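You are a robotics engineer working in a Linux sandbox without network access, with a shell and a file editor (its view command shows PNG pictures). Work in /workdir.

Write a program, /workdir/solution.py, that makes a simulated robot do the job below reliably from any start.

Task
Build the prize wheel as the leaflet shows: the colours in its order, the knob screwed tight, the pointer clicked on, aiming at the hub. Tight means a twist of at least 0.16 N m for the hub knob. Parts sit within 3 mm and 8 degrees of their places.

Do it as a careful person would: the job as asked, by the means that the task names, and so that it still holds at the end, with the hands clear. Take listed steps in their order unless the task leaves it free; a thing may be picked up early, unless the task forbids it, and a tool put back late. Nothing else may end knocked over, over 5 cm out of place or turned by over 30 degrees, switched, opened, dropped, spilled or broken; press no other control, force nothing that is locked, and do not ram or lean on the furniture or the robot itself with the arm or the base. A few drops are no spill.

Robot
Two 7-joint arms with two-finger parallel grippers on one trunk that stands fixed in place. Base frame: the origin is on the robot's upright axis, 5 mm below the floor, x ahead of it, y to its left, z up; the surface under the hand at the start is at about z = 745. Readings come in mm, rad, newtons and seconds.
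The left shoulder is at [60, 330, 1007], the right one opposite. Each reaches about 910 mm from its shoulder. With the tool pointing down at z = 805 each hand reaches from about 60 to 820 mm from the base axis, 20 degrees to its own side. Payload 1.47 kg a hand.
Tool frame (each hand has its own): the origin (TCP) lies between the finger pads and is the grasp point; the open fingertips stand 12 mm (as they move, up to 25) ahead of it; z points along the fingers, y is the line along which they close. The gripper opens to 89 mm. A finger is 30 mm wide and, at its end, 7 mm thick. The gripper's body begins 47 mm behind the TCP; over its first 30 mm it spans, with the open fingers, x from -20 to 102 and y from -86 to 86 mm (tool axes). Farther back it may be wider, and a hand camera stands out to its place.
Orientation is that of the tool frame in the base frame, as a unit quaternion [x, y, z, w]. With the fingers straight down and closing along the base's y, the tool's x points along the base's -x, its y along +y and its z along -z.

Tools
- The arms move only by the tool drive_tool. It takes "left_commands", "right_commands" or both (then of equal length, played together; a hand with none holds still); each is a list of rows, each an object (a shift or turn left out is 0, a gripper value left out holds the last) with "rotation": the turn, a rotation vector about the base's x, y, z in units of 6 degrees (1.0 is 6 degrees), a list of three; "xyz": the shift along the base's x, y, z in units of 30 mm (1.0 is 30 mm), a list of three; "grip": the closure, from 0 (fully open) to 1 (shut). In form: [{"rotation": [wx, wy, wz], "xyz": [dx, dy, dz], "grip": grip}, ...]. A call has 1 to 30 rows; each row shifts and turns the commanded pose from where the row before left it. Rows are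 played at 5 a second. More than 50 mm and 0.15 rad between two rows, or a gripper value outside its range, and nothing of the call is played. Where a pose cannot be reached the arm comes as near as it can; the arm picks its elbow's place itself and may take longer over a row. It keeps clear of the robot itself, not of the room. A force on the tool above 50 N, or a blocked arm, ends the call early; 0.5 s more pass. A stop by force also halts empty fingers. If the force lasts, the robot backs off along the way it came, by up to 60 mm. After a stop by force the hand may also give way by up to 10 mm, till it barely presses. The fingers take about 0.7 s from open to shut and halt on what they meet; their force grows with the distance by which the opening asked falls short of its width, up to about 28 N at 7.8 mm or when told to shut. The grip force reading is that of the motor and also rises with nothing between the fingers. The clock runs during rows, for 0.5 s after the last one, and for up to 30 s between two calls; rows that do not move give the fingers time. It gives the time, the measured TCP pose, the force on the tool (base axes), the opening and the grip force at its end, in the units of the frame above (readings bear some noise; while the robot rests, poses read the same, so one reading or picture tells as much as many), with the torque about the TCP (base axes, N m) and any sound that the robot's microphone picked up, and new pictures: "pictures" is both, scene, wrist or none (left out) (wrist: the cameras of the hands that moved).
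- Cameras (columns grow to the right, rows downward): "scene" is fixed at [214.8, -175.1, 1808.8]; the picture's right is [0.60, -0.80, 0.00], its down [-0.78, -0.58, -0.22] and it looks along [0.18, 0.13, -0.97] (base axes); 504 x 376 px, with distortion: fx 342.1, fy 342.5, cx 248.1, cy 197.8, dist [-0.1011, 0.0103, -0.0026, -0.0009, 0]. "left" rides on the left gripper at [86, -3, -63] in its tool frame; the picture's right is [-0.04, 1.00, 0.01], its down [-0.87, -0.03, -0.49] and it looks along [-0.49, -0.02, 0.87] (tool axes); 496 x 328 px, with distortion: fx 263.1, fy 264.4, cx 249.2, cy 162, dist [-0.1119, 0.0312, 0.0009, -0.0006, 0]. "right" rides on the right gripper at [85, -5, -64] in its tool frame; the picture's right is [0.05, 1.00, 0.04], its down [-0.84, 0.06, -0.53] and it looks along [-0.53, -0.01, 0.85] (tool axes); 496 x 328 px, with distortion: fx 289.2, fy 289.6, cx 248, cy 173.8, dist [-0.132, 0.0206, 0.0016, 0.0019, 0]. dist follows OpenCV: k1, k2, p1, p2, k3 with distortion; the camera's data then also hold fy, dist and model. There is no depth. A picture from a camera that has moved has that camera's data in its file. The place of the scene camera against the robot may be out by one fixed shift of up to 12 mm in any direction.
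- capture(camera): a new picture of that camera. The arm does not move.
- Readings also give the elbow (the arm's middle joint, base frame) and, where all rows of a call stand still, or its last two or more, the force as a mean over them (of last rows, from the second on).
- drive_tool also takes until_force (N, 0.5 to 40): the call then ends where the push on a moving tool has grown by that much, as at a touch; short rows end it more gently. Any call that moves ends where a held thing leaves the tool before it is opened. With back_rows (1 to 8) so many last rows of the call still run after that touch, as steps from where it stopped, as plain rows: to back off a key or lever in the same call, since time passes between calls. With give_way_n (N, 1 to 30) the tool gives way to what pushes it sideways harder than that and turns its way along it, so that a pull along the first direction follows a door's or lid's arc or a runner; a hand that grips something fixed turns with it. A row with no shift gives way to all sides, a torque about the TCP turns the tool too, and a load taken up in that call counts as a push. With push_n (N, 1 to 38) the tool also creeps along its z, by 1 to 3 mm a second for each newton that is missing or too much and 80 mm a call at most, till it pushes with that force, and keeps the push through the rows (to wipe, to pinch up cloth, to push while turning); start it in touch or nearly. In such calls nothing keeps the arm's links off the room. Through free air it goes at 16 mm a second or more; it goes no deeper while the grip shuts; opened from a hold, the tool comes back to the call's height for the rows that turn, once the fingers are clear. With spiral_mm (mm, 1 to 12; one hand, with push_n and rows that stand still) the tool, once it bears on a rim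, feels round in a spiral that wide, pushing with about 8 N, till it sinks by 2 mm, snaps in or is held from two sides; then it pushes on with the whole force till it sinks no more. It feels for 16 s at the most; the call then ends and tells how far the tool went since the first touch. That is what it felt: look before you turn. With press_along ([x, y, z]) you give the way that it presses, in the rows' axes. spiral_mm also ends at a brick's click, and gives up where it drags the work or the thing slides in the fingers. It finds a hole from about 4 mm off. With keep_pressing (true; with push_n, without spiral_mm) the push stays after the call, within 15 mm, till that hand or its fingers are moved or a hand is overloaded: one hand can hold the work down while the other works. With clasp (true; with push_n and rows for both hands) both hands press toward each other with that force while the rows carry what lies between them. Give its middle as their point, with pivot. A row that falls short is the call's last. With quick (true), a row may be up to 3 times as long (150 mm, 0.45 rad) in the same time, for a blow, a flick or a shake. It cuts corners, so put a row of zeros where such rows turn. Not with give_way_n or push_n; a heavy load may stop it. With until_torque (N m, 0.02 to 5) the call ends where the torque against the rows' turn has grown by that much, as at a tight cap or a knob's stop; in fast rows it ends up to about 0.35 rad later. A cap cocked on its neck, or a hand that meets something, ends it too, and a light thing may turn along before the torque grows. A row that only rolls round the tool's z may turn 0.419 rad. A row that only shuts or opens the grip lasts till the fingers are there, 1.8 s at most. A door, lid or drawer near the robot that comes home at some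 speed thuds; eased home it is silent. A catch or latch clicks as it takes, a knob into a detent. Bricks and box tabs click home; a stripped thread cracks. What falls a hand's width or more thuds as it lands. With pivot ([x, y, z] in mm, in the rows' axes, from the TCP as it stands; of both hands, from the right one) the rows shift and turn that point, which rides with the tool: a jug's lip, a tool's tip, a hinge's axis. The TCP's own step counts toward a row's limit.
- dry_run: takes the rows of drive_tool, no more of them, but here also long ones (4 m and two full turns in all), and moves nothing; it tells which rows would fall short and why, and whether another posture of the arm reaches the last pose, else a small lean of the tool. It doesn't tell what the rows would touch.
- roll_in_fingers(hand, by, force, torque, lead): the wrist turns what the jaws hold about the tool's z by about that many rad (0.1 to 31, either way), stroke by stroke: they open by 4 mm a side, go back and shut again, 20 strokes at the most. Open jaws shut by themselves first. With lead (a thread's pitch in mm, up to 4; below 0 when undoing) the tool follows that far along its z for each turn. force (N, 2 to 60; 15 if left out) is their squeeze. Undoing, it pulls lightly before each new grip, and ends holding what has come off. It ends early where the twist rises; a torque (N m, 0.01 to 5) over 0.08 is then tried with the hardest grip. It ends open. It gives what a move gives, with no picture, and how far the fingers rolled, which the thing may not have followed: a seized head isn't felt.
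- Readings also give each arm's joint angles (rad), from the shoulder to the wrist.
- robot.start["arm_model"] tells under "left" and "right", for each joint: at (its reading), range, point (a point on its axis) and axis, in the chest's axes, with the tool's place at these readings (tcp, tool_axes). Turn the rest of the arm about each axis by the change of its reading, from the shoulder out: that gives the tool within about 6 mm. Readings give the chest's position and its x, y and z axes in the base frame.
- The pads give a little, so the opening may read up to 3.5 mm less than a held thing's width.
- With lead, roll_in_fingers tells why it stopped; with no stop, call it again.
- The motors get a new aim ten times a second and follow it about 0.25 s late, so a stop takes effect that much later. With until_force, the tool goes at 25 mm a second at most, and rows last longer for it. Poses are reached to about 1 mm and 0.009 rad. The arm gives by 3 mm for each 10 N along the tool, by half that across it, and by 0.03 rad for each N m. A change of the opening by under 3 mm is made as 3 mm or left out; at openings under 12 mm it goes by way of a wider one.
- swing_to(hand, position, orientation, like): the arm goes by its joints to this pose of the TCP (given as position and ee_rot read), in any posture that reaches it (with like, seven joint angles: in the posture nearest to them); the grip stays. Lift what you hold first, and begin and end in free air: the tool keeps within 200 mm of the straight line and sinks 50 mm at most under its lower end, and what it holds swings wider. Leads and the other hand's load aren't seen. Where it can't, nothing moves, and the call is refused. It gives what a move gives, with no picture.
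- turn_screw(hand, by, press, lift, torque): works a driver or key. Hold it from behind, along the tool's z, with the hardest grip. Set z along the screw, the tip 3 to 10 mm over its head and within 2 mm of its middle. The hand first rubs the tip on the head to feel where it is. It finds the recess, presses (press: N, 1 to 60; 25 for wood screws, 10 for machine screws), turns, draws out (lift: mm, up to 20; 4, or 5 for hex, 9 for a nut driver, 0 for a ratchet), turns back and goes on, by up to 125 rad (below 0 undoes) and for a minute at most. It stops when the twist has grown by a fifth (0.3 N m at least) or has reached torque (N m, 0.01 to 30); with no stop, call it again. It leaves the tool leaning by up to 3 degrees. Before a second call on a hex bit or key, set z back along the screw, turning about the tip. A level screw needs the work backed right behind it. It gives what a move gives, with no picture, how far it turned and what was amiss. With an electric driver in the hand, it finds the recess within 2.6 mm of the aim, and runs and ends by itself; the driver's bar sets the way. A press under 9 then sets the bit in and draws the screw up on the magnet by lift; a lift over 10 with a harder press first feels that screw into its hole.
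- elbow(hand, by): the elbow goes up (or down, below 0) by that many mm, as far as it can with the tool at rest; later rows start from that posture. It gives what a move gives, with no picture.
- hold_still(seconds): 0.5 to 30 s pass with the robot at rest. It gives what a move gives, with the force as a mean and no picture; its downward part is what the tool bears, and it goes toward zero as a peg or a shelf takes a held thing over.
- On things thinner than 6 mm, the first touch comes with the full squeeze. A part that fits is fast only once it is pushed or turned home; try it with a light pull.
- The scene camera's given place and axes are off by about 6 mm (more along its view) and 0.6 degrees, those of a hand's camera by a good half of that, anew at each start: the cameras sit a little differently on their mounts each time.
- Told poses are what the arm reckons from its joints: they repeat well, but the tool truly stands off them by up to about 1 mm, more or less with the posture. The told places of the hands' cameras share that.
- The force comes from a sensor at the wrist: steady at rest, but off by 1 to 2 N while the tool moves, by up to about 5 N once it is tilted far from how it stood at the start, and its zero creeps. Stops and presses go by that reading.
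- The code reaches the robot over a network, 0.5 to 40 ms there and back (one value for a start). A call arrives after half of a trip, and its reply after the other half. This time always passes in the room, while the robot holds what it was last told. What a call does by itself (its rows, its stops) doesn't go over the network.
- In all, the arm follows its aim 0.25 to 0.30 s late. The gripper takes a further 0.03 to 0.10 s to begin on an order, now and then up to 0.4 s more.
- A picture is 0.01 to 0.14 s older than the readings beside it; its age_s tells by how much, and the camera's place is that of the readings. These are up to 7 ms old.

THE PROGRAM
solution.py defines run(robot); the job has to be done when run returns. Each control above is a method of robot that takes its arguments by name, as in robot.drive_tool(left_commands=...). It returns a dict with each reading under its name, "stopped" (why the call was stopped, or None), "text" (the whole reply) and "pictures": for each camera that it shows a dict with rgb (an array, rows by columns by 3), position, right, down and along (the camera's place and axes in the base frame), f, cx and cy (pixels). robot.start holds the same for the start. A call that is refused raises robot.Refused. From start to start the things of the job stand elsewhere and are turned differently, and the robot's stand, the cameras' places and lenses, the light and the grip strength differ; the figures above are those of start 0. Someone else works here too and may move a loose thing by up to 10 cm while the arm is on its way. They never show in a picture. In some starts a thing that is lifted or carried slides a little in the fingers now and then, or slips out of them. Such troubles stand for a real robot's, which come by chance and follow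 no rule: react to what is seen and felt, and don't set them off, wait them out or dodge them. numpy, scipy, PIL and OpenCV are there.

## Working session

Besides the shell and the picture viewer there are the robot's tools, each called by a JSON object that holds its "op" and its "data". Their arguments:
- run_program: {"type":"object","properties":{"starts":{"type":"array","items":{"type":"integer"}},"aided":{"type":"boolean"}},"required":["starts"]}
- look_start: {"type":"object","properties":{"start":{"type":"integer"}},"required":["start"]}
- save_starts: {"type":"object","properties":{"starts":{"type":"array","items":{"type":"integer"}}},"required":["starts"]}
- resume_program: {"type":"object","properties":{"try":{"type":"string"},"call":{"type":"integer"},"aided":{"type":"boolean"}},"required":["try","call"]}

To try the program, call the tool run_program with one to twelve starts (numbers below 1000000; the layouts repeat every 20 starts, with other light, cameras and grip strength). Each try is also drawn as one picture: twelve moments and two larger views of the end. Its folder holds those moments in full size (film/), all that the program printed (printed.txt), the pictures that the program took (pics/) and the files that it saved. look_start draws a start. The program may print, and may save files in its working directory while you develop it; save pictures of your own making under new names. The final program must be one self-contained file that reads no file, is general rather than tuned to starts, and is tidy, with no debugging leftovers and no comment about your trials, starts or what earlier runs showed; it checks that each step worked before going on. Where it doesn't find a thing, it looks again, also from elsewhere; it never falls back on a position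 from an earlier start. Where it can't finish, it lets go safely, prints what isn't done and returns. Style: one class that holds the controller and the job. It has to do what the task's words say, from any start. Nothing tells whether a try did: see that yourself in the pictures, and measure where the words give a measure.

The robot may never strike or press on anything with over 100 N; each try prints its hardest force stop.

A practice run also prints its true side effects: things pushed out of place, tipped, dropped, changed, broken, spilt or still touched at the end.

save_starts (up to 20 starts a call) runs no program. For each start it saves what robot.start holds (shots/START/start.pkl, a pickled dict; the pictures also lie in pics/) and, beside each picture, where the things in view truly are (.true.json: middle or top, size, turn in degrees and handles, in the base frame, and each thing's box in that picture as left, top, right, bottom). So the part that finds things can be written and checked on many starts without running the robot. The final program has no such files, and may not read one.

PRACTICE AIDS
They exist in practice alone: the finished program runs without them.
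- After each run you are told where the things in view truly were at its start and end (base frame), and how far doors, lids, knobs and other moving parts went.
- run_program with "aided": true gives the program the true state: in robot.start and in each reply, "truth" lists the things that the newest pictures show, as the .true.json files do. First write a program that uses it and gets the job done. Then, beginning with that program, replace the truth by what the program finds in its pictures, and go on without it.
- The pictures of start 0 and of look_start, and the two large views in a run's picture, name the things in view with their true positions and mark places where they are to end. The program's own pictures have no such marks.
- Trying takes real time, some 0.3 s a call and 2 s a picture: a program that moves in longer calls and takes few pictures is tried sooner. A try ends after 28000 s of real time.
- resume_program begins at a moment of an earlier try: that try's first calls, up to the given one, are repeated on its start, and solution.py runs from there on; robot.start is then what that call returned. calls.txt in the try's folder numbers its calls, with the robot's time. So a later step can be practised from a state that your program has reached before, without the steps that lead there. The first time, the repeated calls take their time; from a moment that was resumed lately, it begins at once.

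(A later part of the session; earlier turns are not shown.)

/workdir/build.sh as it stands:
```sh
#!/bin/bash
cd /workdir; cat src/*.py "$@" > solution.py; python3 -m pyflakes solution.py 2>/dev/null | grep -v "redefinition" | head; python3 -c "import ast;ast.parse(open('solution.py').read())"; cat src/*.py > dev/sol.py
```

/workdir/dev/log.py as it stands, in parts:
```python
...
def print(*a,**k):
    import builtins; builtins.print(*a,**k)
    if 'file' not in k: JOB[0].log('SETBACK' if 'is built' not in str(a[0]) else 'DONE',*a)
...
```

{"op": "run_program", "data": {"starts": [100,101,102,103,104,105,106,107]}}

```text
start 100: the program ran to its end; ended at 698 s after 358 calls; force stops 0; side effects: none; picture: runs/049_start100/film.png
truly, at the start (base frame, mm): wheel stand middle [524.0, -51.0, 790.0], turned 8.0 degrees; bearing ring middle [755.0, 196.0, 751.0], turned 96.0 degrees; wheel disc middle [465.0, 259.0, 770.0], turned 53.0 degrees; purple prize wedge middle [568.0, -240.0, 768.0], turned -136.0 degrees; red prize wedge middle [695.0, -216.0, 768.0], turned -133.0 degrees; blue prize wedge middle [707.0, -397.0, 768.0], turned -30.0 degrees; orange prize wedge middle [436.0, -226.0, 768.0], turned 87.0 degrees; green prize wedge middle [532.0, -431.0, 762.0], turned 42.0 degrees; yellow prize wedge middle [424.0, -371.0, 768.0], turned -24.0 degrees; hub knob middle [620.0, 223.0, 765.0], turned 59.0 degrees; wheel pointer middle [699.0, 92.0, 763.0], turned 21.0 degrees; wheel parts board middle [577.0, -47.0, 750.0], turned -92.0 degrees
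truly, at the end (base frame, mm): wheel stand middle [524.0, -52.0, 790.0], turned 8.0 degrees; wheel disc middle [528.0, -77.0, 799.0], turned 68.0 degrees; purple prize wedge middle [522.0, -27.0, 801.0], turned 8.0 degrees; red prize wedge middle [568.0, -46.0, 801.0], turned -52.0 degrees; blue prize wedge middle [575.0, -96.0, 801.0], turned -112.0 degrees; orange prize wedge middle [536.0, -127.0, 801.0], turned -172.0 degrees; green prize wedge middle [488.0, -109.0, 801.0], turned 128.0 degrees; yellow prize wedge middle [481.0, -58.0, 801.0], turned 69.0 degrees; hub knob middle [528.0, -77.0, 826.0], turned -28.0 degrees; wheel pointer middle [514.0, 19.0, 808.0], turned 9.0 degrees
the wheel is built: purple, red, blue, orange, green, yellow

start 101: the program ran to its end; ended at 736 s after 371 calls; force stops 0; side effects: none; picture: runs/049_start101/film.png
truly, at the start (base frame, mm): wheel stand middle [487.0, -13.0, 790.0], turned 20.0 degrees; bearing ring middle [553.0, 372.0, 748.0], turned 15.0 degrees; wheel disc middle [382.0, 268.0, 768.0], turned -59.0 degrees; yellow prize wedge middle [401.0, -316.0, 766.0], turned -70.0 degrees; red prize wedge middle [614.0, -163.0, 766.0], turned 126.0 degrees; purple prize wedge middle [423.0, -192.0, 766.0], turned 85.0 degrees; orange prize wedge middle [705.0, -333.0, 760.0], turned 132.0 degrees; green prize wedge middle [562.0, -377.0, 763.0], turned -109.0 degrees; blue prize wedge middle [500.0, -182.0, 766.0], turned -158.0 degrees; hub knob middle [543.0, 291.0, 763.0], turned -2.0 degrees; wheel pointer middle [654.0, 154.0, 754.0], turned -86.0 degrees; wheel parts board middle [517.0, -17.0, 747.0], turned -88.0 degrees
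truly, at the end (base frame, mm): wheel stand middle [487.0, -13.0, 790.0], turned 20.0 degrees; wheel disc middle [496.0, -39.0, 799.0], turned -100.0 degrees; yellow prize wedge middle [478.0, 12.0, 801.0], turned 20.0 degrees; red prize wedge middle [531.0, 2.0, 801.0], turned -40.0 degrees; purple prize wedge middle [550.0, -48.0, 801.0], turned -100.0 degrees; orange prize wedge middle [515.0, -90.0, 801.0], turned -160.0 degrees; green prize wedge middle [462.0, -80.0, 801.0], turned 140.0 degrees; blue prize wedge middle [443.0, -29.0, 801.0], turned 79.0 degrees; hub knob middle [496.0, -39.0, 828.0], turned -47.0 degrees; wheel pointer middle [461.0, 59.0, 808.0], turned 21.0 degrees
the wheel is built: yellow, red, purple, orange, green, blue

start 102: the program ran to its end; ended at 910 s after 446 calls; force stops 0; side effects: none; picture: runs/049_start102/film.png
truly, at the start (base frame, mm): wheel stand middle [524.0, -6.0, 797.0], turned -84.0 degrees; bearing ring middle [756.0, 190.0, 754.0], turned -177.0 degrees; wheel disc middle [495.0, 277.0, 774.0], turned 135.0 degrees; purple prize wedge middle [326.0, -160.0, 772.0], turned -62.0 degrees; red prize wedge middle [650.0, -392.0, 762.0], turned 81.0 degrees; blue prize wedge middle [506.0, -314.0, 772.0], turned -170.0 degrees; orange prize wedge middle [519.0, -156.0, 772.0], turned -61.0 degrees; green prize wedge middle [400.0, -339.0, 772.0], turned 113.0 degrees; yellow prize wedge middle [297.0, -302.0, 772.0], turned -94.0 degrees; hub knob middle [633.0, 260.0, 769.0], turned 100.0 degrees; wheel pointer middle [709.0, 205.0, 754.0], turned 23.0 degrees; wheel parts board middle [489.0, -19.0, 752.0], turned -99.0 degrees; wheel leaflet middle [765.0, -93.0, 876.0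], turned -97.0 degrees
truly, at the end (base frame, mm): wheel stand middle [524.0, -6.0, 797.0], turned -85.0 degrees; wheel disc middle [495.0, -9.0, 807.0], turned 155.0 degrees; purple prize wedge middle [552.0, -4.0, 809.0], turned -85.0 degrees; red prize wedge middle [527.0, -55.0, 809.0], turned -145.0 degrees; blue prize wedge middle [472.0, -60.0, 809.0], turned 155.0 degrees; orange prize wedge middle [439.0, -13.0, 809.0], turned 95.0 degrees; green prize wedge middle [463.0, 38.0, 809.0], turned 35.0 degrees; yellow prize wedge middle [519.0, 43.0, 809.0], turned -25.0 degrees; hub knob middle [495.0, -9.0, 837.0], turned 83.0 degrees; wheel pointer middle [603.0, 1.0, 816.0], turned -83.0 degrees
the fingers shut to 0.0 mm, which is not the disc
the pointer no longer lies in the fingers as it did
the wheel is built: purple, red, blue, orange, green, yellow

start 103: the program ran to its end; ended at 782 s after 381 calls; force stops 0; side effects: none; picture: runs/049_start103/film.png
truly, at the start (base frame, mm): wheel stand middle [402.0, 121.0, 794.0], turned 4.0 degrees; bearing ring middle [563.0, 429.0, 764.0], turned -46.0 degrees; wheel disc middle [394.0, 348.0, 773.0], turned -63.0 degrees; blue prize wedge middle [265.0, -40.0, 769.0], turned 72.0 degrees; purple prize wedge middle [550.0, -99.0, 771.0], turned 73.0 degrees; yellow prize wedge middle [298.0, -275.0, 761.0], turned -7.0 degrees; orange prize wedge middle [603.0, -173.0, 765.0], turned -178.0 degrees; green prize wedge middle [419.0, -262.0, 766.0], turned -44.0 degrees; red prize wedge middle [411.0, -70.0, 771.0], turned -41.0 degrees; hub knob middle [526.0, 317.0, 769.0], turned 99.0 degrees; wheel pointer middle [547.0, 230.0, 767.0], turned 86.0 degrees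; wheel parts board middle [427.0, 106.0, 753.0], turned -91.0 degrees; wheel leaflet middle [744.0, 176.0, 873.0], turned -94.0 degrees
truly, at the end (base frame, mm): wheel stand middle [402.0, 121.0, 794.0], turned 4.0 degrees; wheel disc middle [404.0, 95.0, 802.0], turned -56.0 degrees; blue prize wedge middle [401.0, 147.0, 805.0], turned 4.0 degrees; purple prize wedge middle [446.0, 124.0, 805.0], turned -56.0 degrees; yellow prize wedge middle [450.0, 73.0, 805.0], turned -116.0 degrees; orange prize wedge middle [408.0, 45.0, 805.0], turned -176.0 degrees; green prize wedge middle [362.0, 67.0, 805.0], turned 124.0 degrees; red prize wedge middle [358.0, 118.0, 805.0], turned 63.0 degrees; hub knob middle [404.0, 95.0, 830.0], turned 115.0 degrees; wheel pointer middle [397.0, 193.0, 811.0], turned 4.0 degrees; wheel parts board middle [427.0, 106.0, 753.0], turned -91.0 degrees
the wheel is built: blue, purple, yellow, orange, green, red

start 104: the program ran to its end; ended at 782 s after 386 calls; force stops 0; side effects: none; picture: runs/049_start104/film.png
truly, at the start (base frame, mm): wheel stand middle [549.0, 132.0, 790.0], turned -102.0 degrees; bearing ring middle [583.0, 296.0, 761.0], turned -128.0 degrees; wheel disc middle [385.0, 405.0, 770.0], turned -68.0 degrees; blue prize wedge middle [650.0, -173.0, 768.0], turned -61.0 degrees; purple prize wedge middle [749.0, -137.0, 758.0], turned 100.0 degrees; yellow prize wedge middle [417.0, -245.0, 768.0], turned -15.0 degrees; orange prize wedge middle [615.0, -74.0, 768.0], turned -167.0 degrees; green prize wedge middle [532.0, -192.0, 768.0], turned 142.0 degrees; red prize wedge middle [448.0, -68.0, 768.0], turned 4.0 degrees; hub knob middle [607.0, 368.0, 766.0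], turned 102.0 degrees; wheel pointer middle [641.0, 220.0, 764.0], turned 144.0 degrees; wheel parts board middle [508.0, 113.0, 750.0], turned -82.0 degrees; wheel leaflet middle [790.0, 227.0, 873.0], turned -88.0 degrees
truly, at the end (base frame, mm): wheel stand middle [549.0, 132.0, 790.0], turned -102.0 degrees; wheel disc middle [524.0, 137.0, 799.0], turned -43.0 degrees; blue prize wedge middle [572.0, 126.0, 801.0], turned -103.0 degrees; purple prize wedge middle [539.0, 90.0, 801.0], turned -163.0 degrees; yellow prize wedge middle [490.0, 101.0, 801.0], turned 137.0 degrees; orange prize wedge middle [476.0, 149.0, 801.0], turned 77.0 degrees; green prize wedge middle [510.0, 185.0, 801.0], turned 17.0 degrees; red prize wedge middle [558.0, 174.0, 801.0], turned -44.0 degrees; hub knob middle [524.0, 138.0, 825.0], turned 150.0 degrees; wheel pointer middle [618.0, 117.0, 807.0], turned -102.0 degrees; wheel parts board middle [508.0, 113.0, 750.0], turned -82.0 degrees
the fingers shut to 0.0 mm, which is not the ring
the wheel is built: blue, purple, yellow, orange, green, red

start 105: the program ran to its end; ended at 824 s after 412 calls; force stops 0; side effects: none; picture: runs/049_start105/film.png
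truly, at the start (base frame, mm): wheel stand middle [462.0, 47.0, 791.0], turned -100.0 degrees; bearing ring middle [705.0, 223.0, 750.0], turned -133.0 degrees; wheel disc middle [400.0, 274.0, 770.0], turned -94.0 degrees; purple prize wedge middle [301.0, -97.0, 767.0], turned -132.0 degrees; red prize wedge middle [517.0, -122.0, 767.0], turned 178.0 degrees; blue prize wedge middle [303.0, -271.0, 767.0], turned -57.0 degrees; orange prize wedge middle [555.0, -323.0, 766.0], turned 169.0 degrees; green prize wedge middle [422.0, -302.0, 767.0], turned 38.0 degrees; yellow prize wedge middle [421.0, -172.0, 767.0], turned -38.0 degrees; hub knob middle [565.0, 337.0, 765.0], turned 67.0 degrees; wheel pointer middle [632.0, 238.0, 750.0], turned 100.0 degrees; wheel parts board middle [445.0, 37.0, 749.0], turned -97.0 degrees; wheel leaflet middle [767.0, -44.0, 870.0], turned -85.0 degrees
truly, at the end (base frame, mm): wheel stand middle [463.0, 47.0, 791.0], turned -101.0 degrees; wheel disc middle [437.0, 52.0, 800.0], turned -101.0 degrees; purple prize wedge middle [488.0, 42.0, 802.0], turned -101.0 degrees; red prize wedge middle [455.0, 3.0, 802.0], turned -161.0 degrees; blue prize wedge middle [403.0, 13.0, 802.0], turned 138.0 degrees; orange prize wedge middle [386.0, 62.0, 802.0], turned 79.0 degrees; green prize wedge middle [420.0, 101.0, 802.0], turned 19.0 degrees; yellow prize wedge middle [471.0, 92.0, 802.0], turned -40.0 degrees; hub knob middle [436.0, 52.0, 827.0], turned 88.0 degrees; wheel pointer middle [535.0, 33.0, 809.0], turned -101.0 degrees
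the wheel is built: purple, red, blue, orange, green, yellow

start 106: the program ran to its end; ended at 690 s after 363 calls; force stops 0; side effects: none; picture: runs/049_start106/film.png
truly, at the start (base frame, mm): wheel stand middle [572.0, -38.0, 793.0], turned -58.0 degrees; bearing ring middle [575.0, 108.0, 762.0], turned 62.0 degrees; wheel disc middle [437.0, 243.0, 772.0], turned -61.0 degrees; blue prize wedge middle [419.0, -240.0, 765.0], turned -95.0 degrees; red prize wedge middle [672.0, -192.0, 770.0], turned -164.0 degrees; purple prize wedge middle [589.0, -321.0, 770.0], turned 43.0 degrees; orange prize wedge middle [811.0, -292.0, 760.0], turned 139.0 degrees; green prize wedge middle [717.0, -328.0, 770.0], turned 121.0 degrees; yellow prize wedge middle [533.0, -227.0, 770.0], turned -126.0 degrees; hub knob middle [666.0, 286.0, 758.0], turned -86.0 degrees; wheel pointer middle [593.0, 193.0, 765.0], turned 27.0 degrees; wheel parts board middle [550.0, -35.0, 752.0], turned -77.0 degrees
truly, at the end (base frame, mm): wheel stand middle [572.0, -38.0, 793.0], turned -58.0 degrees; wheel disc middle [549.0, -52.0, 802.0], turned -58.0 degrees; blue prize wedge middle [594.0, -24.0, 804.0], turned -58.0 degrees; red prize wedge middle [596.0, -76.0, 804.0], turned -118.0 degrees; purple prize wedge middle [551.0, -103.0, 804.0], turned -178.0 degrees; orange prize wedge middle [506.0, -79.0, 804.0], turned 122.0 degrees; green prize wedge middle [504.0, -27.0, 804.0], turned 62.0 degrees; yellow prize wedge middle [548.0, 0.0, 804.0], turned 2.0 degrees; hub knob middle [549.0, -52.0, 829.0], turned -122.0 degrees; wheel pointer middle [634.0, 1.0, 811.0], turned -58.0 degrees; green staff t-shirt middle [672.0, 591.0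, 787.0], its own corners (two of the hem, then the upper outer ends) [[760.0, 500.0, 749.0], [553.0, 579.0, 748.0], [562.0, 564.0, 766.0], [724.0, 605.0, 748.0]], the middle of its top edge [589.0, 629.0, 758.0], 14% lying open
the wheel is built: blue, red, purple, orange, green, yellow

start 107: the program ran to its end; ended at 708 s after 364 calls; force stops 3, the hardest at 50 N; side effects: none; picture: runs/049_start107/film.png
truly, at the start (base frame, mm): wheel stand middle [604.0, 20.0, 794.0], turned -112.0 degrees; bearing ring middle [779.0, 392.0, 755.0], turned 156.0 degrees; wheel disc middle [555.0, 228.0, 774.0], turned 177.0 degrees; purple prize wedge middle [549.0, -122.0, 772.0], turned -109.0 degrees; yellow prize wedge middle [368.0, -303.0, 766.0], turned -91.0 degrees; blue prize wedge middle [406.0, -56.0, 767.0], turned -150.0 degrees; orange prize wedge middle [684.0, -260.0, 772.0], turned -60.0 degrees; green prize wedge middle [519.0, -341.0, 762.0], turned 74.0 degrees; red prize wedge middle [673.0, -156.0, 772.0], turned 137.0 degrees; hub knob middle [731.0, 267.0, 770.0], turned -66.0 degrees; wheel pointer middle [730.0, 176.0, 768.0], turned -120.0 degrees; wheel parts board middle [599.0, 30.0, 754.0], turned -101.0 degrees
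truly, at the end (base frame, mm): wheel stand middle [602.0, 21.0, 794.0], turned -113.0 degrees; wheel disc middle [579.0, 30.0, 802.0], turned -173.0 degrees; purple prize wedge middle [624.0, 10.0, 805.0], turned -113.0 degrees; yellow prize wedge middle [585.0, -19.0, 805.0], turned -173.0 degrees; blue prize wedge middle [539.0, 0.0, 805.0], turned 127.0 degrees; orange prize wedge middle [533.0, 49.0, 805.0], turned 67.0 degrees; green prize wedge middle [573.0, 79.0, 805.0], turned 7.0 degrees; red prize wedge middle [618.0, 60.0, 805.0], turned -53.0 degrees; hub knob middle [579.0, 30.0, 829.0], turned 46.0 degrees; wheel pointer middle [667.0, -6.0, 811.0], turned -111.0 degrees
the wheel is built: purple, yellow, blue, orange, green, red
```

```bash
cd /workdir; ls runs/049_start107; cat runs/049_start107/printed.txt; awk '{d=$2-p; p=$2; if (d>4.5 || $4!="drive_tool" && $4!="capture") print $0, "dt", d}' runs/049_start107/calls.txt | tail -42 | tr '\n' ';'; tail -45 runs/049_start107/calls.txt | tr '\n' ';'
```

```text
calls.txt
film
film.png
pics
printed.txt
solution.py
the wheel is built: purple, yellow, blue, orange, green, red
3 4.3 s elbow dt 0.8;6 9.0 s elbow dt 1.3;24 44.2 s drive_tool dt 18.1;53 95.4 s drive_tool dt 6.8;59 109.3 s drive_tool dt 10.3;83 154.8 s drive_tool dt 11.7;107 207.3 s drive_tool dt 19.2;133 249.4 s drive_tool dt 5.5;134 312.3 s roll_in_fingers dt 62.9;135 368.7 s roll_in_fingers dt 56.4;156 405.7 s elbow dt 1.5;177 437.4 s drive_tool dt 5.3;207 480.8 s drive_tool dt 4.7;293 612.2 s drive_tool dt 5.7;319 649.2 s drive_tool dt 5.7;333 671.7 s drive_tool dt 5.1;320 652.7 s drive_tool;321 653.6 s drive_tool;322 656.0 s drive_tool;323 656.9 s drive_tool;324 658.2 s drive_tool;325 660.4 s drive_tool;326 660.4 s capture;327 661.9 s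 drive_tool;328 662.8 s drive_tool;329 663.7 s drive_tool;330 663.7 s capture;331 664.8 s drive_tool;332 666.6 s drive_tool;333 671.7 s drive_tool;334 672.8 s drive_tool;335 673.8 s drive_tool;336 674.9 s drive_tool;337 676.2 s drive_tool;338 676.2 s capture;339 679.2 s drive_tool;340 679.2 s capture;341 683.5 s drive_tool;342 685.4 s drive_tool;343 686.1 s drive_tool;344 686.8 s drive_tool;345 687.7 s drive_tool;346 688.4 s drive_tool;347 689.1 s drive_tool;348 689.8 s drive_tool;349 690.5 s drive_tool;350 691.3 s drive_tool;351 692.0 s drive_tool;352 692.7 s drive_tool;353 693.5 s drive_tool;354 694.2 s drive_tool;355 694.9 s drive_tool;356 695.6 s drive_tool;357 697.1 s drive_tool;358 698.5 s drive_tool;359 698.5 s capture;360 701.5 s drive_tool;361 701.5 s capture;362 704.2 s drive_tool;363 704.2 s capture;364 708.3 s drive_tool;
```

View /workdir/runs/049_start107/film.png

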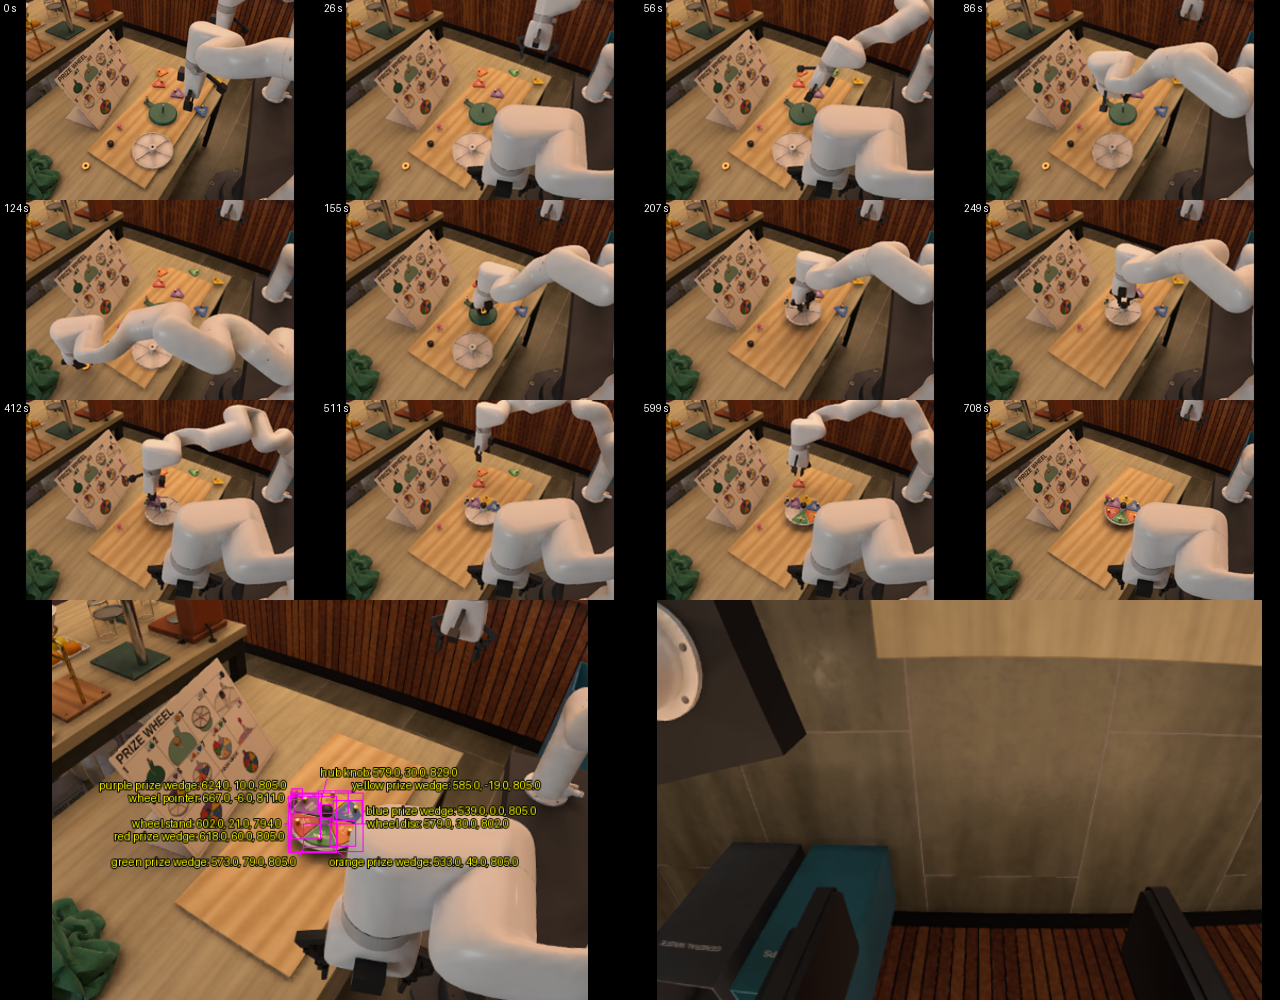

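```bash
cd /workdir && sed -n '80,86p;100,114p' runs/049_start107/calls.txt | tr '\n' ';'; cat > solution.py <<'EOF'
def run(robot):
    print("\n".join(l[:300] for l in robot.start["text"].split("\n") if not l.startswith(("right_","chest","truth","pictures","left_joint","left_elbow"))))
EOF
echo; grep -h "lowered disc" runs/02[2-7]_*/log.txt runs/036_*/log.txt runs/048_*/log.txt | awk '{printf "%s ", $NF}'
```

```text
80 139.7 s drive_tool;81 140.6 s drive_tool;82 143.1 s drive_tool;83 154.8 s drive_tool;84 155.4 s drive_tool;85 156.1 s drive_tool;86 157.2 s drive_tool;100 180.8 s drive_tool;101 182.9 s drive_tool;102 182.9 s capture;103 184.4 s drive_tool;104 184.4 s capture;105 185.6 s drive_tool;106 188.1 s drive_tool;107 207.3 s drive_tool;108 208.2 s drive_tool;109 209.9 s drive_tool;110 211.3 s drive_tool;111 212.4 s drive_tool;112 212.4 s capture;113 215.4 s drive_tool;114 215.4 s capture;
0.2 0.1 30.9 -0.9 -0.0 29.1 -0.0 32.4 -0.1 34.1 -0.3 29.4 13.6 0.1 -0.1 0.1 49.2 3.7 0.1 0.3 28.5 -0.1 -0.3 31.8 -0.3 0.5 29.6 0.2 -0.3 32.6 -0.1 0.2 -0.2 -0.1 0.2 0.2 30.3 0.2 0.4 0.4 30.0 0.0 0.2 -0.0 0.2 -0.5 29.8 0.3 32.4 0.9 0.2 0.2 33.3 0.1 0.6 31.4 0.4 0.2 19.3 0.2 0.0 22.7 0.5 31.5 0.8 1.4 0.2 0.4 31.6 0.5 5.3 4.9 4.5 -0.1 
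```

{"op": "resume_program", "data": {"try": "049_start107", "call": 108}}

```text
start 107: the program ran to its end; ended at 208 s after 0 calls; force stops 3, the hardest at 50 N; side effects: prize wheel is still touched; picture: runs/050_start107/film.png
truly, at the start (base frame, mm): wheel stand middle [604.0, 20.0, 794.0], turned -112.0 degrees; bearing ring middle [779.0, 392.0, 755.0], turned 156.0 degrees; wheel disc middle [555.0, 228.0, 774.0], turned 177.0 degrees; purple prize wedge middle [549.0, -122.0, 772.0], turned -109.0 degrees; yellow prize wedge middle [368.0, -303.0, 766.0], turned -91.0 degrees; blue prize wedge middle [406.0, -56.0, 767.0], turned -150.0 degrees; orange prize wedge middle [684.0, -260.0, 772.0], turned -60.0 degrees; green prize wedge middle [519.0, -341.0, 762.0], turned 74.0 degrees; red prize wedge middle [673.0, -156.0, 772.0], turned 137.0 degrees; hub knob middle [731.0, 267.0, 770.0], turned -66.0 degrees; wheel pointer middle [730.0, 176.0, 768.0], turned -120.0 degrees; wheel parts board middle [599.0, 30.0, 754.0], turned -101.0 degrees
truly, at the end (base frame, mm): wheel stand middle [602.0, 21.0, 794.0], turned -112.0 degrees; wheel disc middle [578.0, 30.0, 802.0], turned -173.0 degrees; purple prize wedge middle [549.0, -122.0, 772.0], turned -109.0 degrees; yellow prize wedge middle [367.0, -304.0, 766.0], turned -91.0 degrees; blue prize wedge middle [406.0, -56.0, 767.0], turned -151.0 degrees; orange prize wedge middle [684.0, -260.0, 772.0], turned -60.0 degrees; green prize wedge middle [519.0, -341.0, 762.0], turned 74.0 degrees; red prize wedge middle [673.0, -156.0, 772.0], turned 137.0 degrees; hub knob middle [731.0, 267.0, 770.0], turned -66.0 degrees; wheel pointer middle [730.0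, 176.0, 768.0], turned -120.0 degrees; wheel parts board middle [599.0, 30.0, 754.0], turned -101.0 degrees; wheel leaflet middle [912.0, 8.0, 882.0], turned -91.0 degrees
t: 208.2
left_position: [578.1, 30.2, 823.8]
left_ee_rot: [0.946, -0.324, 0.009, 0.002]
left_force: [0.1, -0.4, 5.1]
left_torque: [0.13, -0.03, 0.01]
left_grip_width: 28.9
left_grip_force: 27.9
left joints allow a turn about the tool's z of: [3.491, -3.84]
stops so far: 3, the hardest at 50 N
```

{"op": "resume_program", "data": {"try": "049_start107", "call": 107}}

```text
start 107: the program ran to its end; ended at 207 s after 0 calls; force stops 3, the hardest at 50 N; side effects: prize wheel is still touched; picture: runs/051_start107/film.png
truly, at the start (base frame, mm): wheel stand middle [604.0, 20.0, 794.0], turned -112.0 degrees; bearing ring middle [779.0, 392.0, 755.0], turned 156.0 degrees; wheel disc middle [555.0, 228.0, 774.0], turned 177.0 degrees; purple prize wedge middle [549.0, -122.0, 772.0], turned -109.0 degrees; yellow prize wedge middle [368.0, -303.0, 766.0], turned -91.0 degrees; blue prize wedge middle [406.0, -56.0, 767.0], turned -150.0 degrees; orange prize wedge middle [684.0, -260.0, 772.0], turned -60.0 degrees; green prize wedge middle [519.0, -341.0, 762.0], turned 74.0 degrees; red prize wedge middle [673.0, -156.0, 772.0], turned 137.0 degrees; hub knob middle [731.0, 267.0, 770.0], turned -66.0 degrees; wheel pointer middle [730.0, 176.0, 768.0], turned -120.0 degrees; wheel parts board middle [599.0, 30.0, 754.0], turned -101.0 degrees
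truly, at the end (base frame, mm): wheel stand middle [602.0, 21.0, 794.0], turned -112.0 degrees; wheel disc middle [578.0, 30.0, 802.0], turned -173.0 degrees; purple prize wedge middle [549.0, -122.0, 772.0], turned -109.0 degrees; yellow prize wedge middle [367.0, -304.0, 766.0], turned -91.0 degrees; blue prize wedge middle [406.0, -56.0, 767.0], turned -151.0 degrees; orange prize wedge middle [684.0, -260.0, 772.0], turned -60.0 degrees; green prize wedge middle [519.0, -341.0, 762.0], turned 74.0 degrees; red prize wedge middle [673.0, -156.0, 772.0], turned 137.0 degrees; hub knob middle [731.0, 267.0, 770.0], turned -66.0 degrees; wheel pointer middle [730.0, 176.0, 768.0], turned -120.0 degrees; wheel parts board middle [599.0, 30.0, 754.0], turned -101.0 degrees; wheel leaflet middle [912.0, 8.0, 882.0], turned -91.0 degrees
t: 207.3
left_position: [578.1, 30.2, 823.8]
left_ee_rot: [0.946, -0.324, 0.009, 0.002]
left_force: [0.9, -0.8, 3.3]
left_mean force: [0.53, -0.01, 2.94]
left_torque: [0.1, -0.04, 0.01]
left_grip_width: 28.9
left_grip_force: 28.1
left joints allow a turn about the tool's z of: [3.491, -3.84]
the left tool went since the first touch: [-1.6, 0.3, -0.2]
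stops so far: 3, the hardest at 50 N
```

{"op": "resume_program", "data": {"try": "049_start107", "call": 83}}

```text
start 107: the program ran to its end; ended at 155 s after 0 calls; force stops 1, the hardest at 50 N; side effects: prize bearing is still touched; picture: runs/052_start107/film.png
truly, at the start (base frame, mm): wheel stand middle [604.0, 20.0, 794.0], turned -112.0 degrees; bearing ring middle [779.0, 392.0, 755.0], turned 156.0 degrees; wheel disc middle [555.0, 228.0, 774.0], turned 177.0 degrees; purple prize wedge middle [549.0, -122.0, 772.0], turned -109.0 degrees; yellow prize wedge middle [368.0, -303.0, 766.0], turned -91.0 degrees; blue prize wedge middle [406.0, -56.0, 767.0], turned -150.0 degrees; orange prize wedge middle [684.0, -260.0, 772.0], turned -60.0 degrees; green prize wedge middle [519.0, -341.0, 762.0], turned 74.0 degrees; red prize wedge middle [673.0, -156.0, 772.0], turned 137.0 degrees; hub knob middle [731.0, 267.0, 770.0], turned -66.0 degrees; wheel pointer middle [730.0, 176.0, 768.0], turned -120.0 degrees; wheel parts board middle [599.0, 30.0, 754.0], turned -101.0 degrees
truly, at the end (base frame, mm): wheel stand middle [603.0, 20.0, 794.0], turned -112.0 degrees; bearing ring middle [579.0, 30.0, 782.0], turned 162.0 degrees; wheel disc middle [555.0, 228.0, 774.0], turned 177.0 degrees; purple prize wedge middle [549.0, -122.0, 772.0], turned -109.0 degrees; blue prize wedge middle [406.0, -56.0, 767.0], turned -150.0 degrees; orange prize wedge middle [684.0, -260.0, 772.0], turned -60.0 degrees; green prize wedge middle [519.0, -341.0, 762.0], turned 74.0 degrees; red prize wedge middle [673.0, -156.0, 772.0], turned 137.0 degrees; hub knob middle [731.0, 267.0, 770.0], turned -66.0 degrees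; wheel pointer middle [730.0, 176.0, 768.0], turned -120.0 degrees; wheel parts board middle [599.0, 30.0, 754.0], turned -101.0 degrees; wheel leaflet middle [912.0, 8.0, 882.0], turned -91.0 degrees
t: 154.8
left_position: [575.5, 35.5, 803.2]
left_ee_rot: [0.893, -0.445, 0.067, 0.032]
left_force: [0.2, -0.2, -0.2]
left_mean force: [0.52, -0.51, 3.01]
left_torque: [0.04, 0.01, 0.01]
left_grip_width: 30.4
left_grip_force: 28.1
left joints allow a turn about the tool's z of: [3.142, -4.189]
the left tool went since the first touch: [-2.5, 3.8, -0.4]
stops so far: 1, the hardest at 50 N
stopped in row 3 (left hand): the force on the tool passed its limit at 50 N (the readings are from after the stop); the commanded pose is now the measured one
```

```bash
cd /workdir && ./build.sh && python3 - <<'EOF'
import glob,re
for f in sorted(glob.glob('runs/02[2-7]_*/log.txt')+glob.glob('runs/036_*/log.txt')+glob.glob('runs/048_*/log.txt')):
    L=open(f).read().split('\n'); last=''; st=''
    for i,l in enumerate(L):
        if 'lowered' in l: last=l.split('lowered ')[1]; st=re.search(r'F (\[.*?\])',L[i-1]); st=st and st.group(1)
        if 'spiral_mm' in l:
            m=re.search(r'first touch: (\[.*?\])',l); t=int(L[i+1].split()[1][:-1])-int(l.split()[1][:-1])
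            print(f[5:8]+f[14:-8],last,st,m and m.group(1),t,'LIMIT' if 'passed its limit' in l else '',end=' | ')
EOF
```

```text
02211 pointer 10.3 [-0.1, -0.8, 0.2] [-1.0, 0.3, 0.1] 7  | 02214 knob 10.9 [-0.3, 0.2, -0.3] [-3.4, -0.8, -0.4] 17  | 02214 pointer 13.1 [0.2, 0.2, -0.1] [-0.6, -5.2, -10.7] 9  | 02215 disc 30.9 [0.1, 0.4, -2.0] [-0.8, 0.7, -31.4] 5  | 02215 pointer 9.6 [-0.6, -0.1, 0.4] [-0.8, 0.7, -9.0] 5  | 02216 pointer 10.2 [-0.3, -0.5, 0.5] [-1.1, 0.0, 0.2] 8  | 02217 ring 41.6 [-0.1, -0.2, -0.6] [-2.5, 1.4, -0.7] 20  | 02217 disc 29.1 [-0.4, -0.3, -1.5] [-2.4, 1.1, -0.1] 19  | 02219 disc 32.4 [0.5, 0.6, -2.1] [-0.1, 1.0, -32.3] 5  | 02219 pointer 10.1 [0.4, 1.1, -0.4] [-0.9, 0.1, 0.1] 7  | 0222 disc 34.1 [0.2, 0.1, -2.1] [-0.3, 1.4, -34.1] 5  | 0222 pointer 12.6 [0.0, 0.0, 0.6] [-0.8, 0.7, -9.9] 4  | 0224 disc 29.4 [0.1, 0.2, -1.5] [-0.5, 0.6, -5.9] 6  | 0224 disc 13.6 [2.3, -0.6, -5.3] [-2.2, 1.6, -0.4] 12  | 0224 pointer 10.1 [-0.3, 0.3, 0.3] [-0.6, 0.1, -8.4] 4  | 02360 ring 41.6 [-0.3, 0.1, -0.3] [-0.4, 0.6, -0.6] 20  | 02370 ring 41.0 [0.1, -0.3, -0.9] [-1.2, 0.1, -0.3] 11  | 02370 knob 10.2 [-0.6, 0.5, 1.3] [-1.2, -0.1, -2.4] 6  | 02461 disc 49.2 [-0.3, 0.1, -2.0] [1.2, -1.2, -44.3] 6  | 02461 knob 19.4 [-0.4, 0.0, 0.6] [0.1, -4.2, 0.0] 17  | 02461 knob 19.3 [0.6, 0.3, 1.2] [3.5, 9.7, -0.3] 12  | 02461 knob 19.0 [0.0, 0.5, 0.2] [0.6, -0.6, -0.2] 17  | 02461 knob 17.4 [0.0, 0.4, 1.4] [-0.4, -3.7, 0.0] 17  | 02461 knob 17.5 [0.2, 0.2, 0.7] [-0.9, 2.5, 0.0] 17  | 02461 knob 17.5 [0.0, 0.3, 0.4] [-0.7, 3.3, -0.1] 17  | 02461 knob 18.6 [-0.4, -0.2, 0.7] [1.2, -2.4, 0.0] 17  | 02461 knob 18.8 [0.4, 0.9, 0.5] [0.6, -3.9, 0.0] 17  | 02461 knob 18.8 [0.3, 0.1, 0.4] [1.1, 2.6, 0.0] 17  | 02461 knob 18.7 [0.6, 0.0, 1.3] [4.0, -0.4, 0.0] 17  | 02461 knob 18.4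 [0.6, 0.7, 0.8] [2.5, 8.0, -0.4] 7  | 02461 knob 18.3 [-0.3, 1.7, 1.2] [7.5, 7.5, -11.6] 11  | 02461 knob 17.9 [-0.1, 0.1, 0.9] [0.6, -4.1, 0.0] 17  | 02461 knob 17.7 [0.2, 0.4, 0.9] [-0.4, -0.4, 0.2] 17  | 02461 knob 17.9 [-0.7, 0.8, 1.1] [3.2, 8.9, -0.6] 11  | 02463 knob 10.3 [-1.5, -1.0, -0.1] [-1.1, 0.7, 0.3] 8  | 02466 ring 43.8 [-0.2, 1.0, 0.1] [-0.1, 0.7, -42.3] 5  | 02466 pointer 9.7 [0.5, 0.2, -0.3] [-0.9, 0.4, 0.2] 8  | 02467 disc 28.5 [-0.1, 0.0, -2.0] [-1.7, 0.9, -0.1] 20  | 02467 knob 15.8 [-0.2, 0.0, 0.3] [4.5, 1.5, -0.1] 17  | 02467 knob 15.6 [0.2, -0.2, -0.5] [8.5, 4.0, -5.5] 12  | 02467 knob 10.1 [0.3, -0.2, 0.1] [1.4, 1.4, -3.7] 5  | 02467 knob 16.6 [0.5, -0.3, -0.5] [0.8, -2.9, -0.1] 17  | 02467 knob 16.6 [0.2, 0.3, -0.3] [0.0, -3.7, 0.0] 17  | 02467 knob 16.5 [0.5, -0.2, -0.2] [-5.4, -8.6, -11.8] 14  | 02467 knob 16.8 [0.2, 0.2, -0.3] [2.8, 1.2, 0.0] 17  | 02467 knob 16.9 [-0.1, 0.2, 0.0] [-0.6, -1.3, -0.1] 17  | 02467 knob 16.6 [0.4, 0.7, 0.8] [2.7, 8.1, -0.5] 12  | 02467 knob 16.8 [0.1, 0.2, -0.1] [1.7, -0.7, 0.0] 17  | 02467 knob 16.9 [0.2, -0.1, -0.9] [2.5, 0.7, 0.0] 17  | 02467 knob 16.7 [0.6, -0.2, -0.8] [3.6, 1.4, -0.2] 17  | 02467 knob 15.6 [0.1, 0.1, -0.3] [0.7, -3.2, -0.1] 17  | 02467 knob 15.6 [0.5, -0.2, -0.7] [3.4, 1.5, 0.0] 17  | 02467 knob 15.3 [0.2, 0.2, -0.6] [3.0, -0.7, -0.2] 17  | 02561 disc 31.8 [-0.1, 0.3, -2.0] [-0.8, 0.1, -32.3] 5  | 02561 pointer 11.2 [0.1, 0.5, 0.2] [-0.3, 0.2, -9.1] 3  | 02564 pointer 10.1 [-0.2, 0.5, 0.5] [-1.6, -0.3, -9.0] 5  | 02567 disc 29.6 [-0.2, 0.4, 0.0] [-0.7, -0.2, -29.4] 5  | 02567 knob 10.0 [-0.5, -0.2, 0.0] [-0.9, 0.2, -3.9] 7  | 02568 pointer 11.1 [-0.7, 0.2, 0.2] [-0.8, 0.4, -9.7] 4  | 02569 disc 32.6 [0.7, -0.1, -2.2] [-0.5, 0.9, -33.1] 8  | 02665 pointer 10.1 [-0.6, 0.2, -0.4] [-1.1, 0.2, 0.1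] 8  | 02673 ring 45.1 [-0.1, -0.7, 0.1] [-0.4, -0.3, -44.9] 6  | 02673 pointer 10.7 [-0.6, -0.5, -0.7] [-0.7, 1.0, 0.2] 6  | 02674 pointer 10.8 [0.0, 0.8, 0.6] [-0.6, 0.1, -9.0] 3  | 02675 knob 10.5 [-0.3, -0.2, 0.1] [-0.6, 0.0, -2.2] 5  | 02675 pointer 10.2 [-0.1, -0.2, 0.3] [-0.1, 0.1, -8.8] 3  | 02676 pointer 11.2 [-0.1, -0.2, -0.8] [-0.7, 0.5, -10.2] 5  | 02677 disc 30.3 [-0.1, 0.2, 0.3] [-0.5, 0.4, -29.9] 5  | 02677 pointer 10.6 [-0.1, -0.4, 0.5] [-0.3, 0.6, -8.6] 3  | 02678 pointer 10.0 [-0.6, 0.1, 1.6] [-1.1, 0.0, 0.1] 8  | 02679 knob 11.2 [-0.3, -0.4, 0.1] [-0.8, -0.3, -2.3] 6  | 02679 pointer 10.0 [0.4, -0.5, -0.3] [-1.1, 0.1, 0.2] 7  | 02780 disc 30.0 [0.3, 0.3, -0.3] [0.4, 1.1, -29.9] 4  | 02780 pointer 9.9 [-0.1, 0.0, -0.7] [-0.6, 0.5, -8.9] 3  | 02783 knob 10.8 [0.1, 0.3, 0.0] [-0.6, -0.2, -2.3] 6  | 02784 pointer 9.6 [-0.6, 0.1, 1.2] [-0.9, -0.2, 0.2] 8  | 02786 ring 43.0 [0.0, 0.1, -0.6] [-3.2, 1.5, -1.2] 20  | 02786 disc 29.8 [0.1, 0.1, -1.3] [-0.6, 0.1, -0.2] 20  | 03685 disc 32.4 [0.0, 0.3, -2.2] [-0.2, 1.5, -31.5] 6  | 03685 pointer 10.6 [0.4, 0.9, -0.6] [-0.9, 0.6, -9.5] 4  | 03687 knob 10.2 [-0.5, 0.6, -0.7] [-0.3, 0.3, -0.9] 18  | 03687 pointer 11.2 [0.0, -0.2, 0.3] [-3.0, 0.9, -9.9] 5  | 03689 disc 33.3 [0.3, 0.3, -2.2] [-0.7, 0.2, -0.2] 20  | 03690 knob 10.8 [-0.1, 0.7, 0.7] [-0.3, -2.3, -3.8] 7  | 03690 pointer 10.4 [-0.8, -0.4, 0.6] [-1.0, 0.3, -8.6] 3  | 03691 disc 31.4 [-0.5, 0.4, -0.4] [-0.4, 0.1, -30.9] 5  | 03691 pointer 10.4 [-0.7, 0.3, -0.3] [-0.3, 0.2, -8.8] 3  | 03693 ring 40.2 [-0.1, -0.3, -0.1] [-1.1, 0.0, -0.6] 12  | 03693 disc 19.3 [-0.9, -1.4, -2.5] [-1.0, 0.8, -0.5] 21  | 04893 disc 22.7 [2.0, -2.4, -3.7] [-0.1, -0.1, -0.2] 15  | 04893 pointer 10.8 [-0.1, 0.0, 1.1] [-0.5, -0.2, -9.5] 4  | 04894 disc 31.5 [-0.7, 0.3, -1.7] [-0.4,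 0.5, -31.5] 5  | 04894 knob 11.2 [-0.8, 0.3, 0.5] [-0.6, -0.1, -2.7] 6  | 04894 pointer 10.3 [-0.3, 0.0, 0.0] [0.0, -0.1, -8.8] 3  | 04895 pointer 10.2 [0.5, -0.8, 0.0] [-1.0, -0.4, -9.0] 3  | 04896 pointer 11.0 [-0.5, -0.4, 0.0] [-1.0, 0.0, 0.3] 8  | 04898 disc 31.6 [-0.5, 0.3, -0.6] [-1.1, 0.3, -31.0] 5  | 04898 pointer 9.9 [0.8, 0.5, -0.3] [-1.0, 0.4, -9.2] 3  | 04899 disc 5.3 [-0.2, 0.6, -1.7] [-1.5, 0.5, -0.4] 17  | 04899 disc 4.9 [2.0, -1.9, -0.4] [-0.3, -0.6, -0.4] 17  | 04899 disc 4.5 [0.8, 0.5, -2.0] [0.0, 0.8, -0.3] 17  | 04899 knob 11.3 [-0.7, 0.7, 0.3] [-0.8, 0.2, -2.1] 6  | 04899 pointer 10.8 [-0.7, 1.2, 0.8] [-1.3, 0.5, -10.1] 4  | 
```

```bash
cd /workdir && cat > solution.py <<'EOF'
def run(robot):
    print("\n".join(l[:300] for l in robot.start["text"].split("\n") if not l.startswith(("right_","chest","truth","pictures","left_joint","left_elbow"))))
EOF
```

```text
(no output)
```

{"op": "resume_program", "data": {"try": "049_start107", "call": 85}}

```text
start 107: the program ran to its end; ended at 156 s after 0 calls; force stops 3, the hardest at 50 N; side effects: prize bearing is still touched; picture: runs/053_start107/film.png
truly, at the start (base frame, mm): wheel stand middle [604.0, 20.0, 794.0], turned -112.0 degrees; bearing ring middle [779.0, 392.0, 755.0], turned 156.0 degrees; wheel disc middle [555.0, 228.0, 774.0], turned 177.0 degrees; purple prize wedge middle [549.0, -122.0, 772.0], turned -109.0 degrees; yellow prize wedge middle [368.0, -303.0, 766.0], turned -91.0 degrees; blue prize wedge middle [406.0, -56.0, 767.0], turned -150.0 degrees; orange prize wedge middle [684.0, -260.0, 772.0], turned -60.0 degrees; green prize wedge middle [519.0, -341.0, 762.0], turned 74.0 degrees; red prize wedge middle [673.0, -156.0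, 772.0], turned 137.0 degrees; hub knob middle [731.0, 267.0, 770.0], turned -66.0 degrees; wheel pointer middle [730.0, 176.0, 768.0], turned -120.0 degrees; wheel parts board middle [599.0, 30.0, 754.0], turned -101.0 degrees
truly, at the end (base frame, mm): wheel stand middle [603.0, 21.0, 794.0], turned -112.0 degrees; bearing ring middle [579.0, 31.0, 782.0], turned 162.0 degrees; wheel disc middle [555.0, 228.0, 774.0], turned 177.0 degrees; purple prize wedge middle [549.0, -122.0, 772.0], turned -109.0 degrees; blue prize wedge middle [406.0, -56.0, 767.0], turned -150.0 degrees; orange prize wedge middle [684.0, -260.0, 772.0], turned -60.0 degrees; green prize wedge middle [519.0, -341.0, 762.0], turned 74.0 degrees; red prize wedge middle [673.0, -156.0, 772.0], turned 137.0 degrees; hub knob middle [731.0, 267.0, 770.0], turned -66.0 degrees; wheel pointer middle [730.0, 176.0, 768.0], turned -120.0 degrees; wheel parts board middle [599.0, 30.0, 754.0], turned -101.0 degrees; wheel leaflet middle [912.0, 8.0, 882.0], turned -91.0 degrees
t: 156.1
left_position: [575.0, 35.2, 802.7]
left_ee_rot: [0.893, -0.445, 0.066, 0.032]
left_force: [0.2, 0.0, 0.0]
left_mean force: [-0.91, 1.26, 4.54]
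left_torque: [0.0, 0.02, 0.01]
left_grip_width: 42.9
left_grip_force: 0.0
left joints allow a turn about the tool's z of: [3.142, -4.189]
stops so far: 3, the hardest at 50 N
stopped in row 1 (left hand): the force on the tool passed its limit at 50 N (the readings are from after the stop); the commanded pose is now the measured one
```

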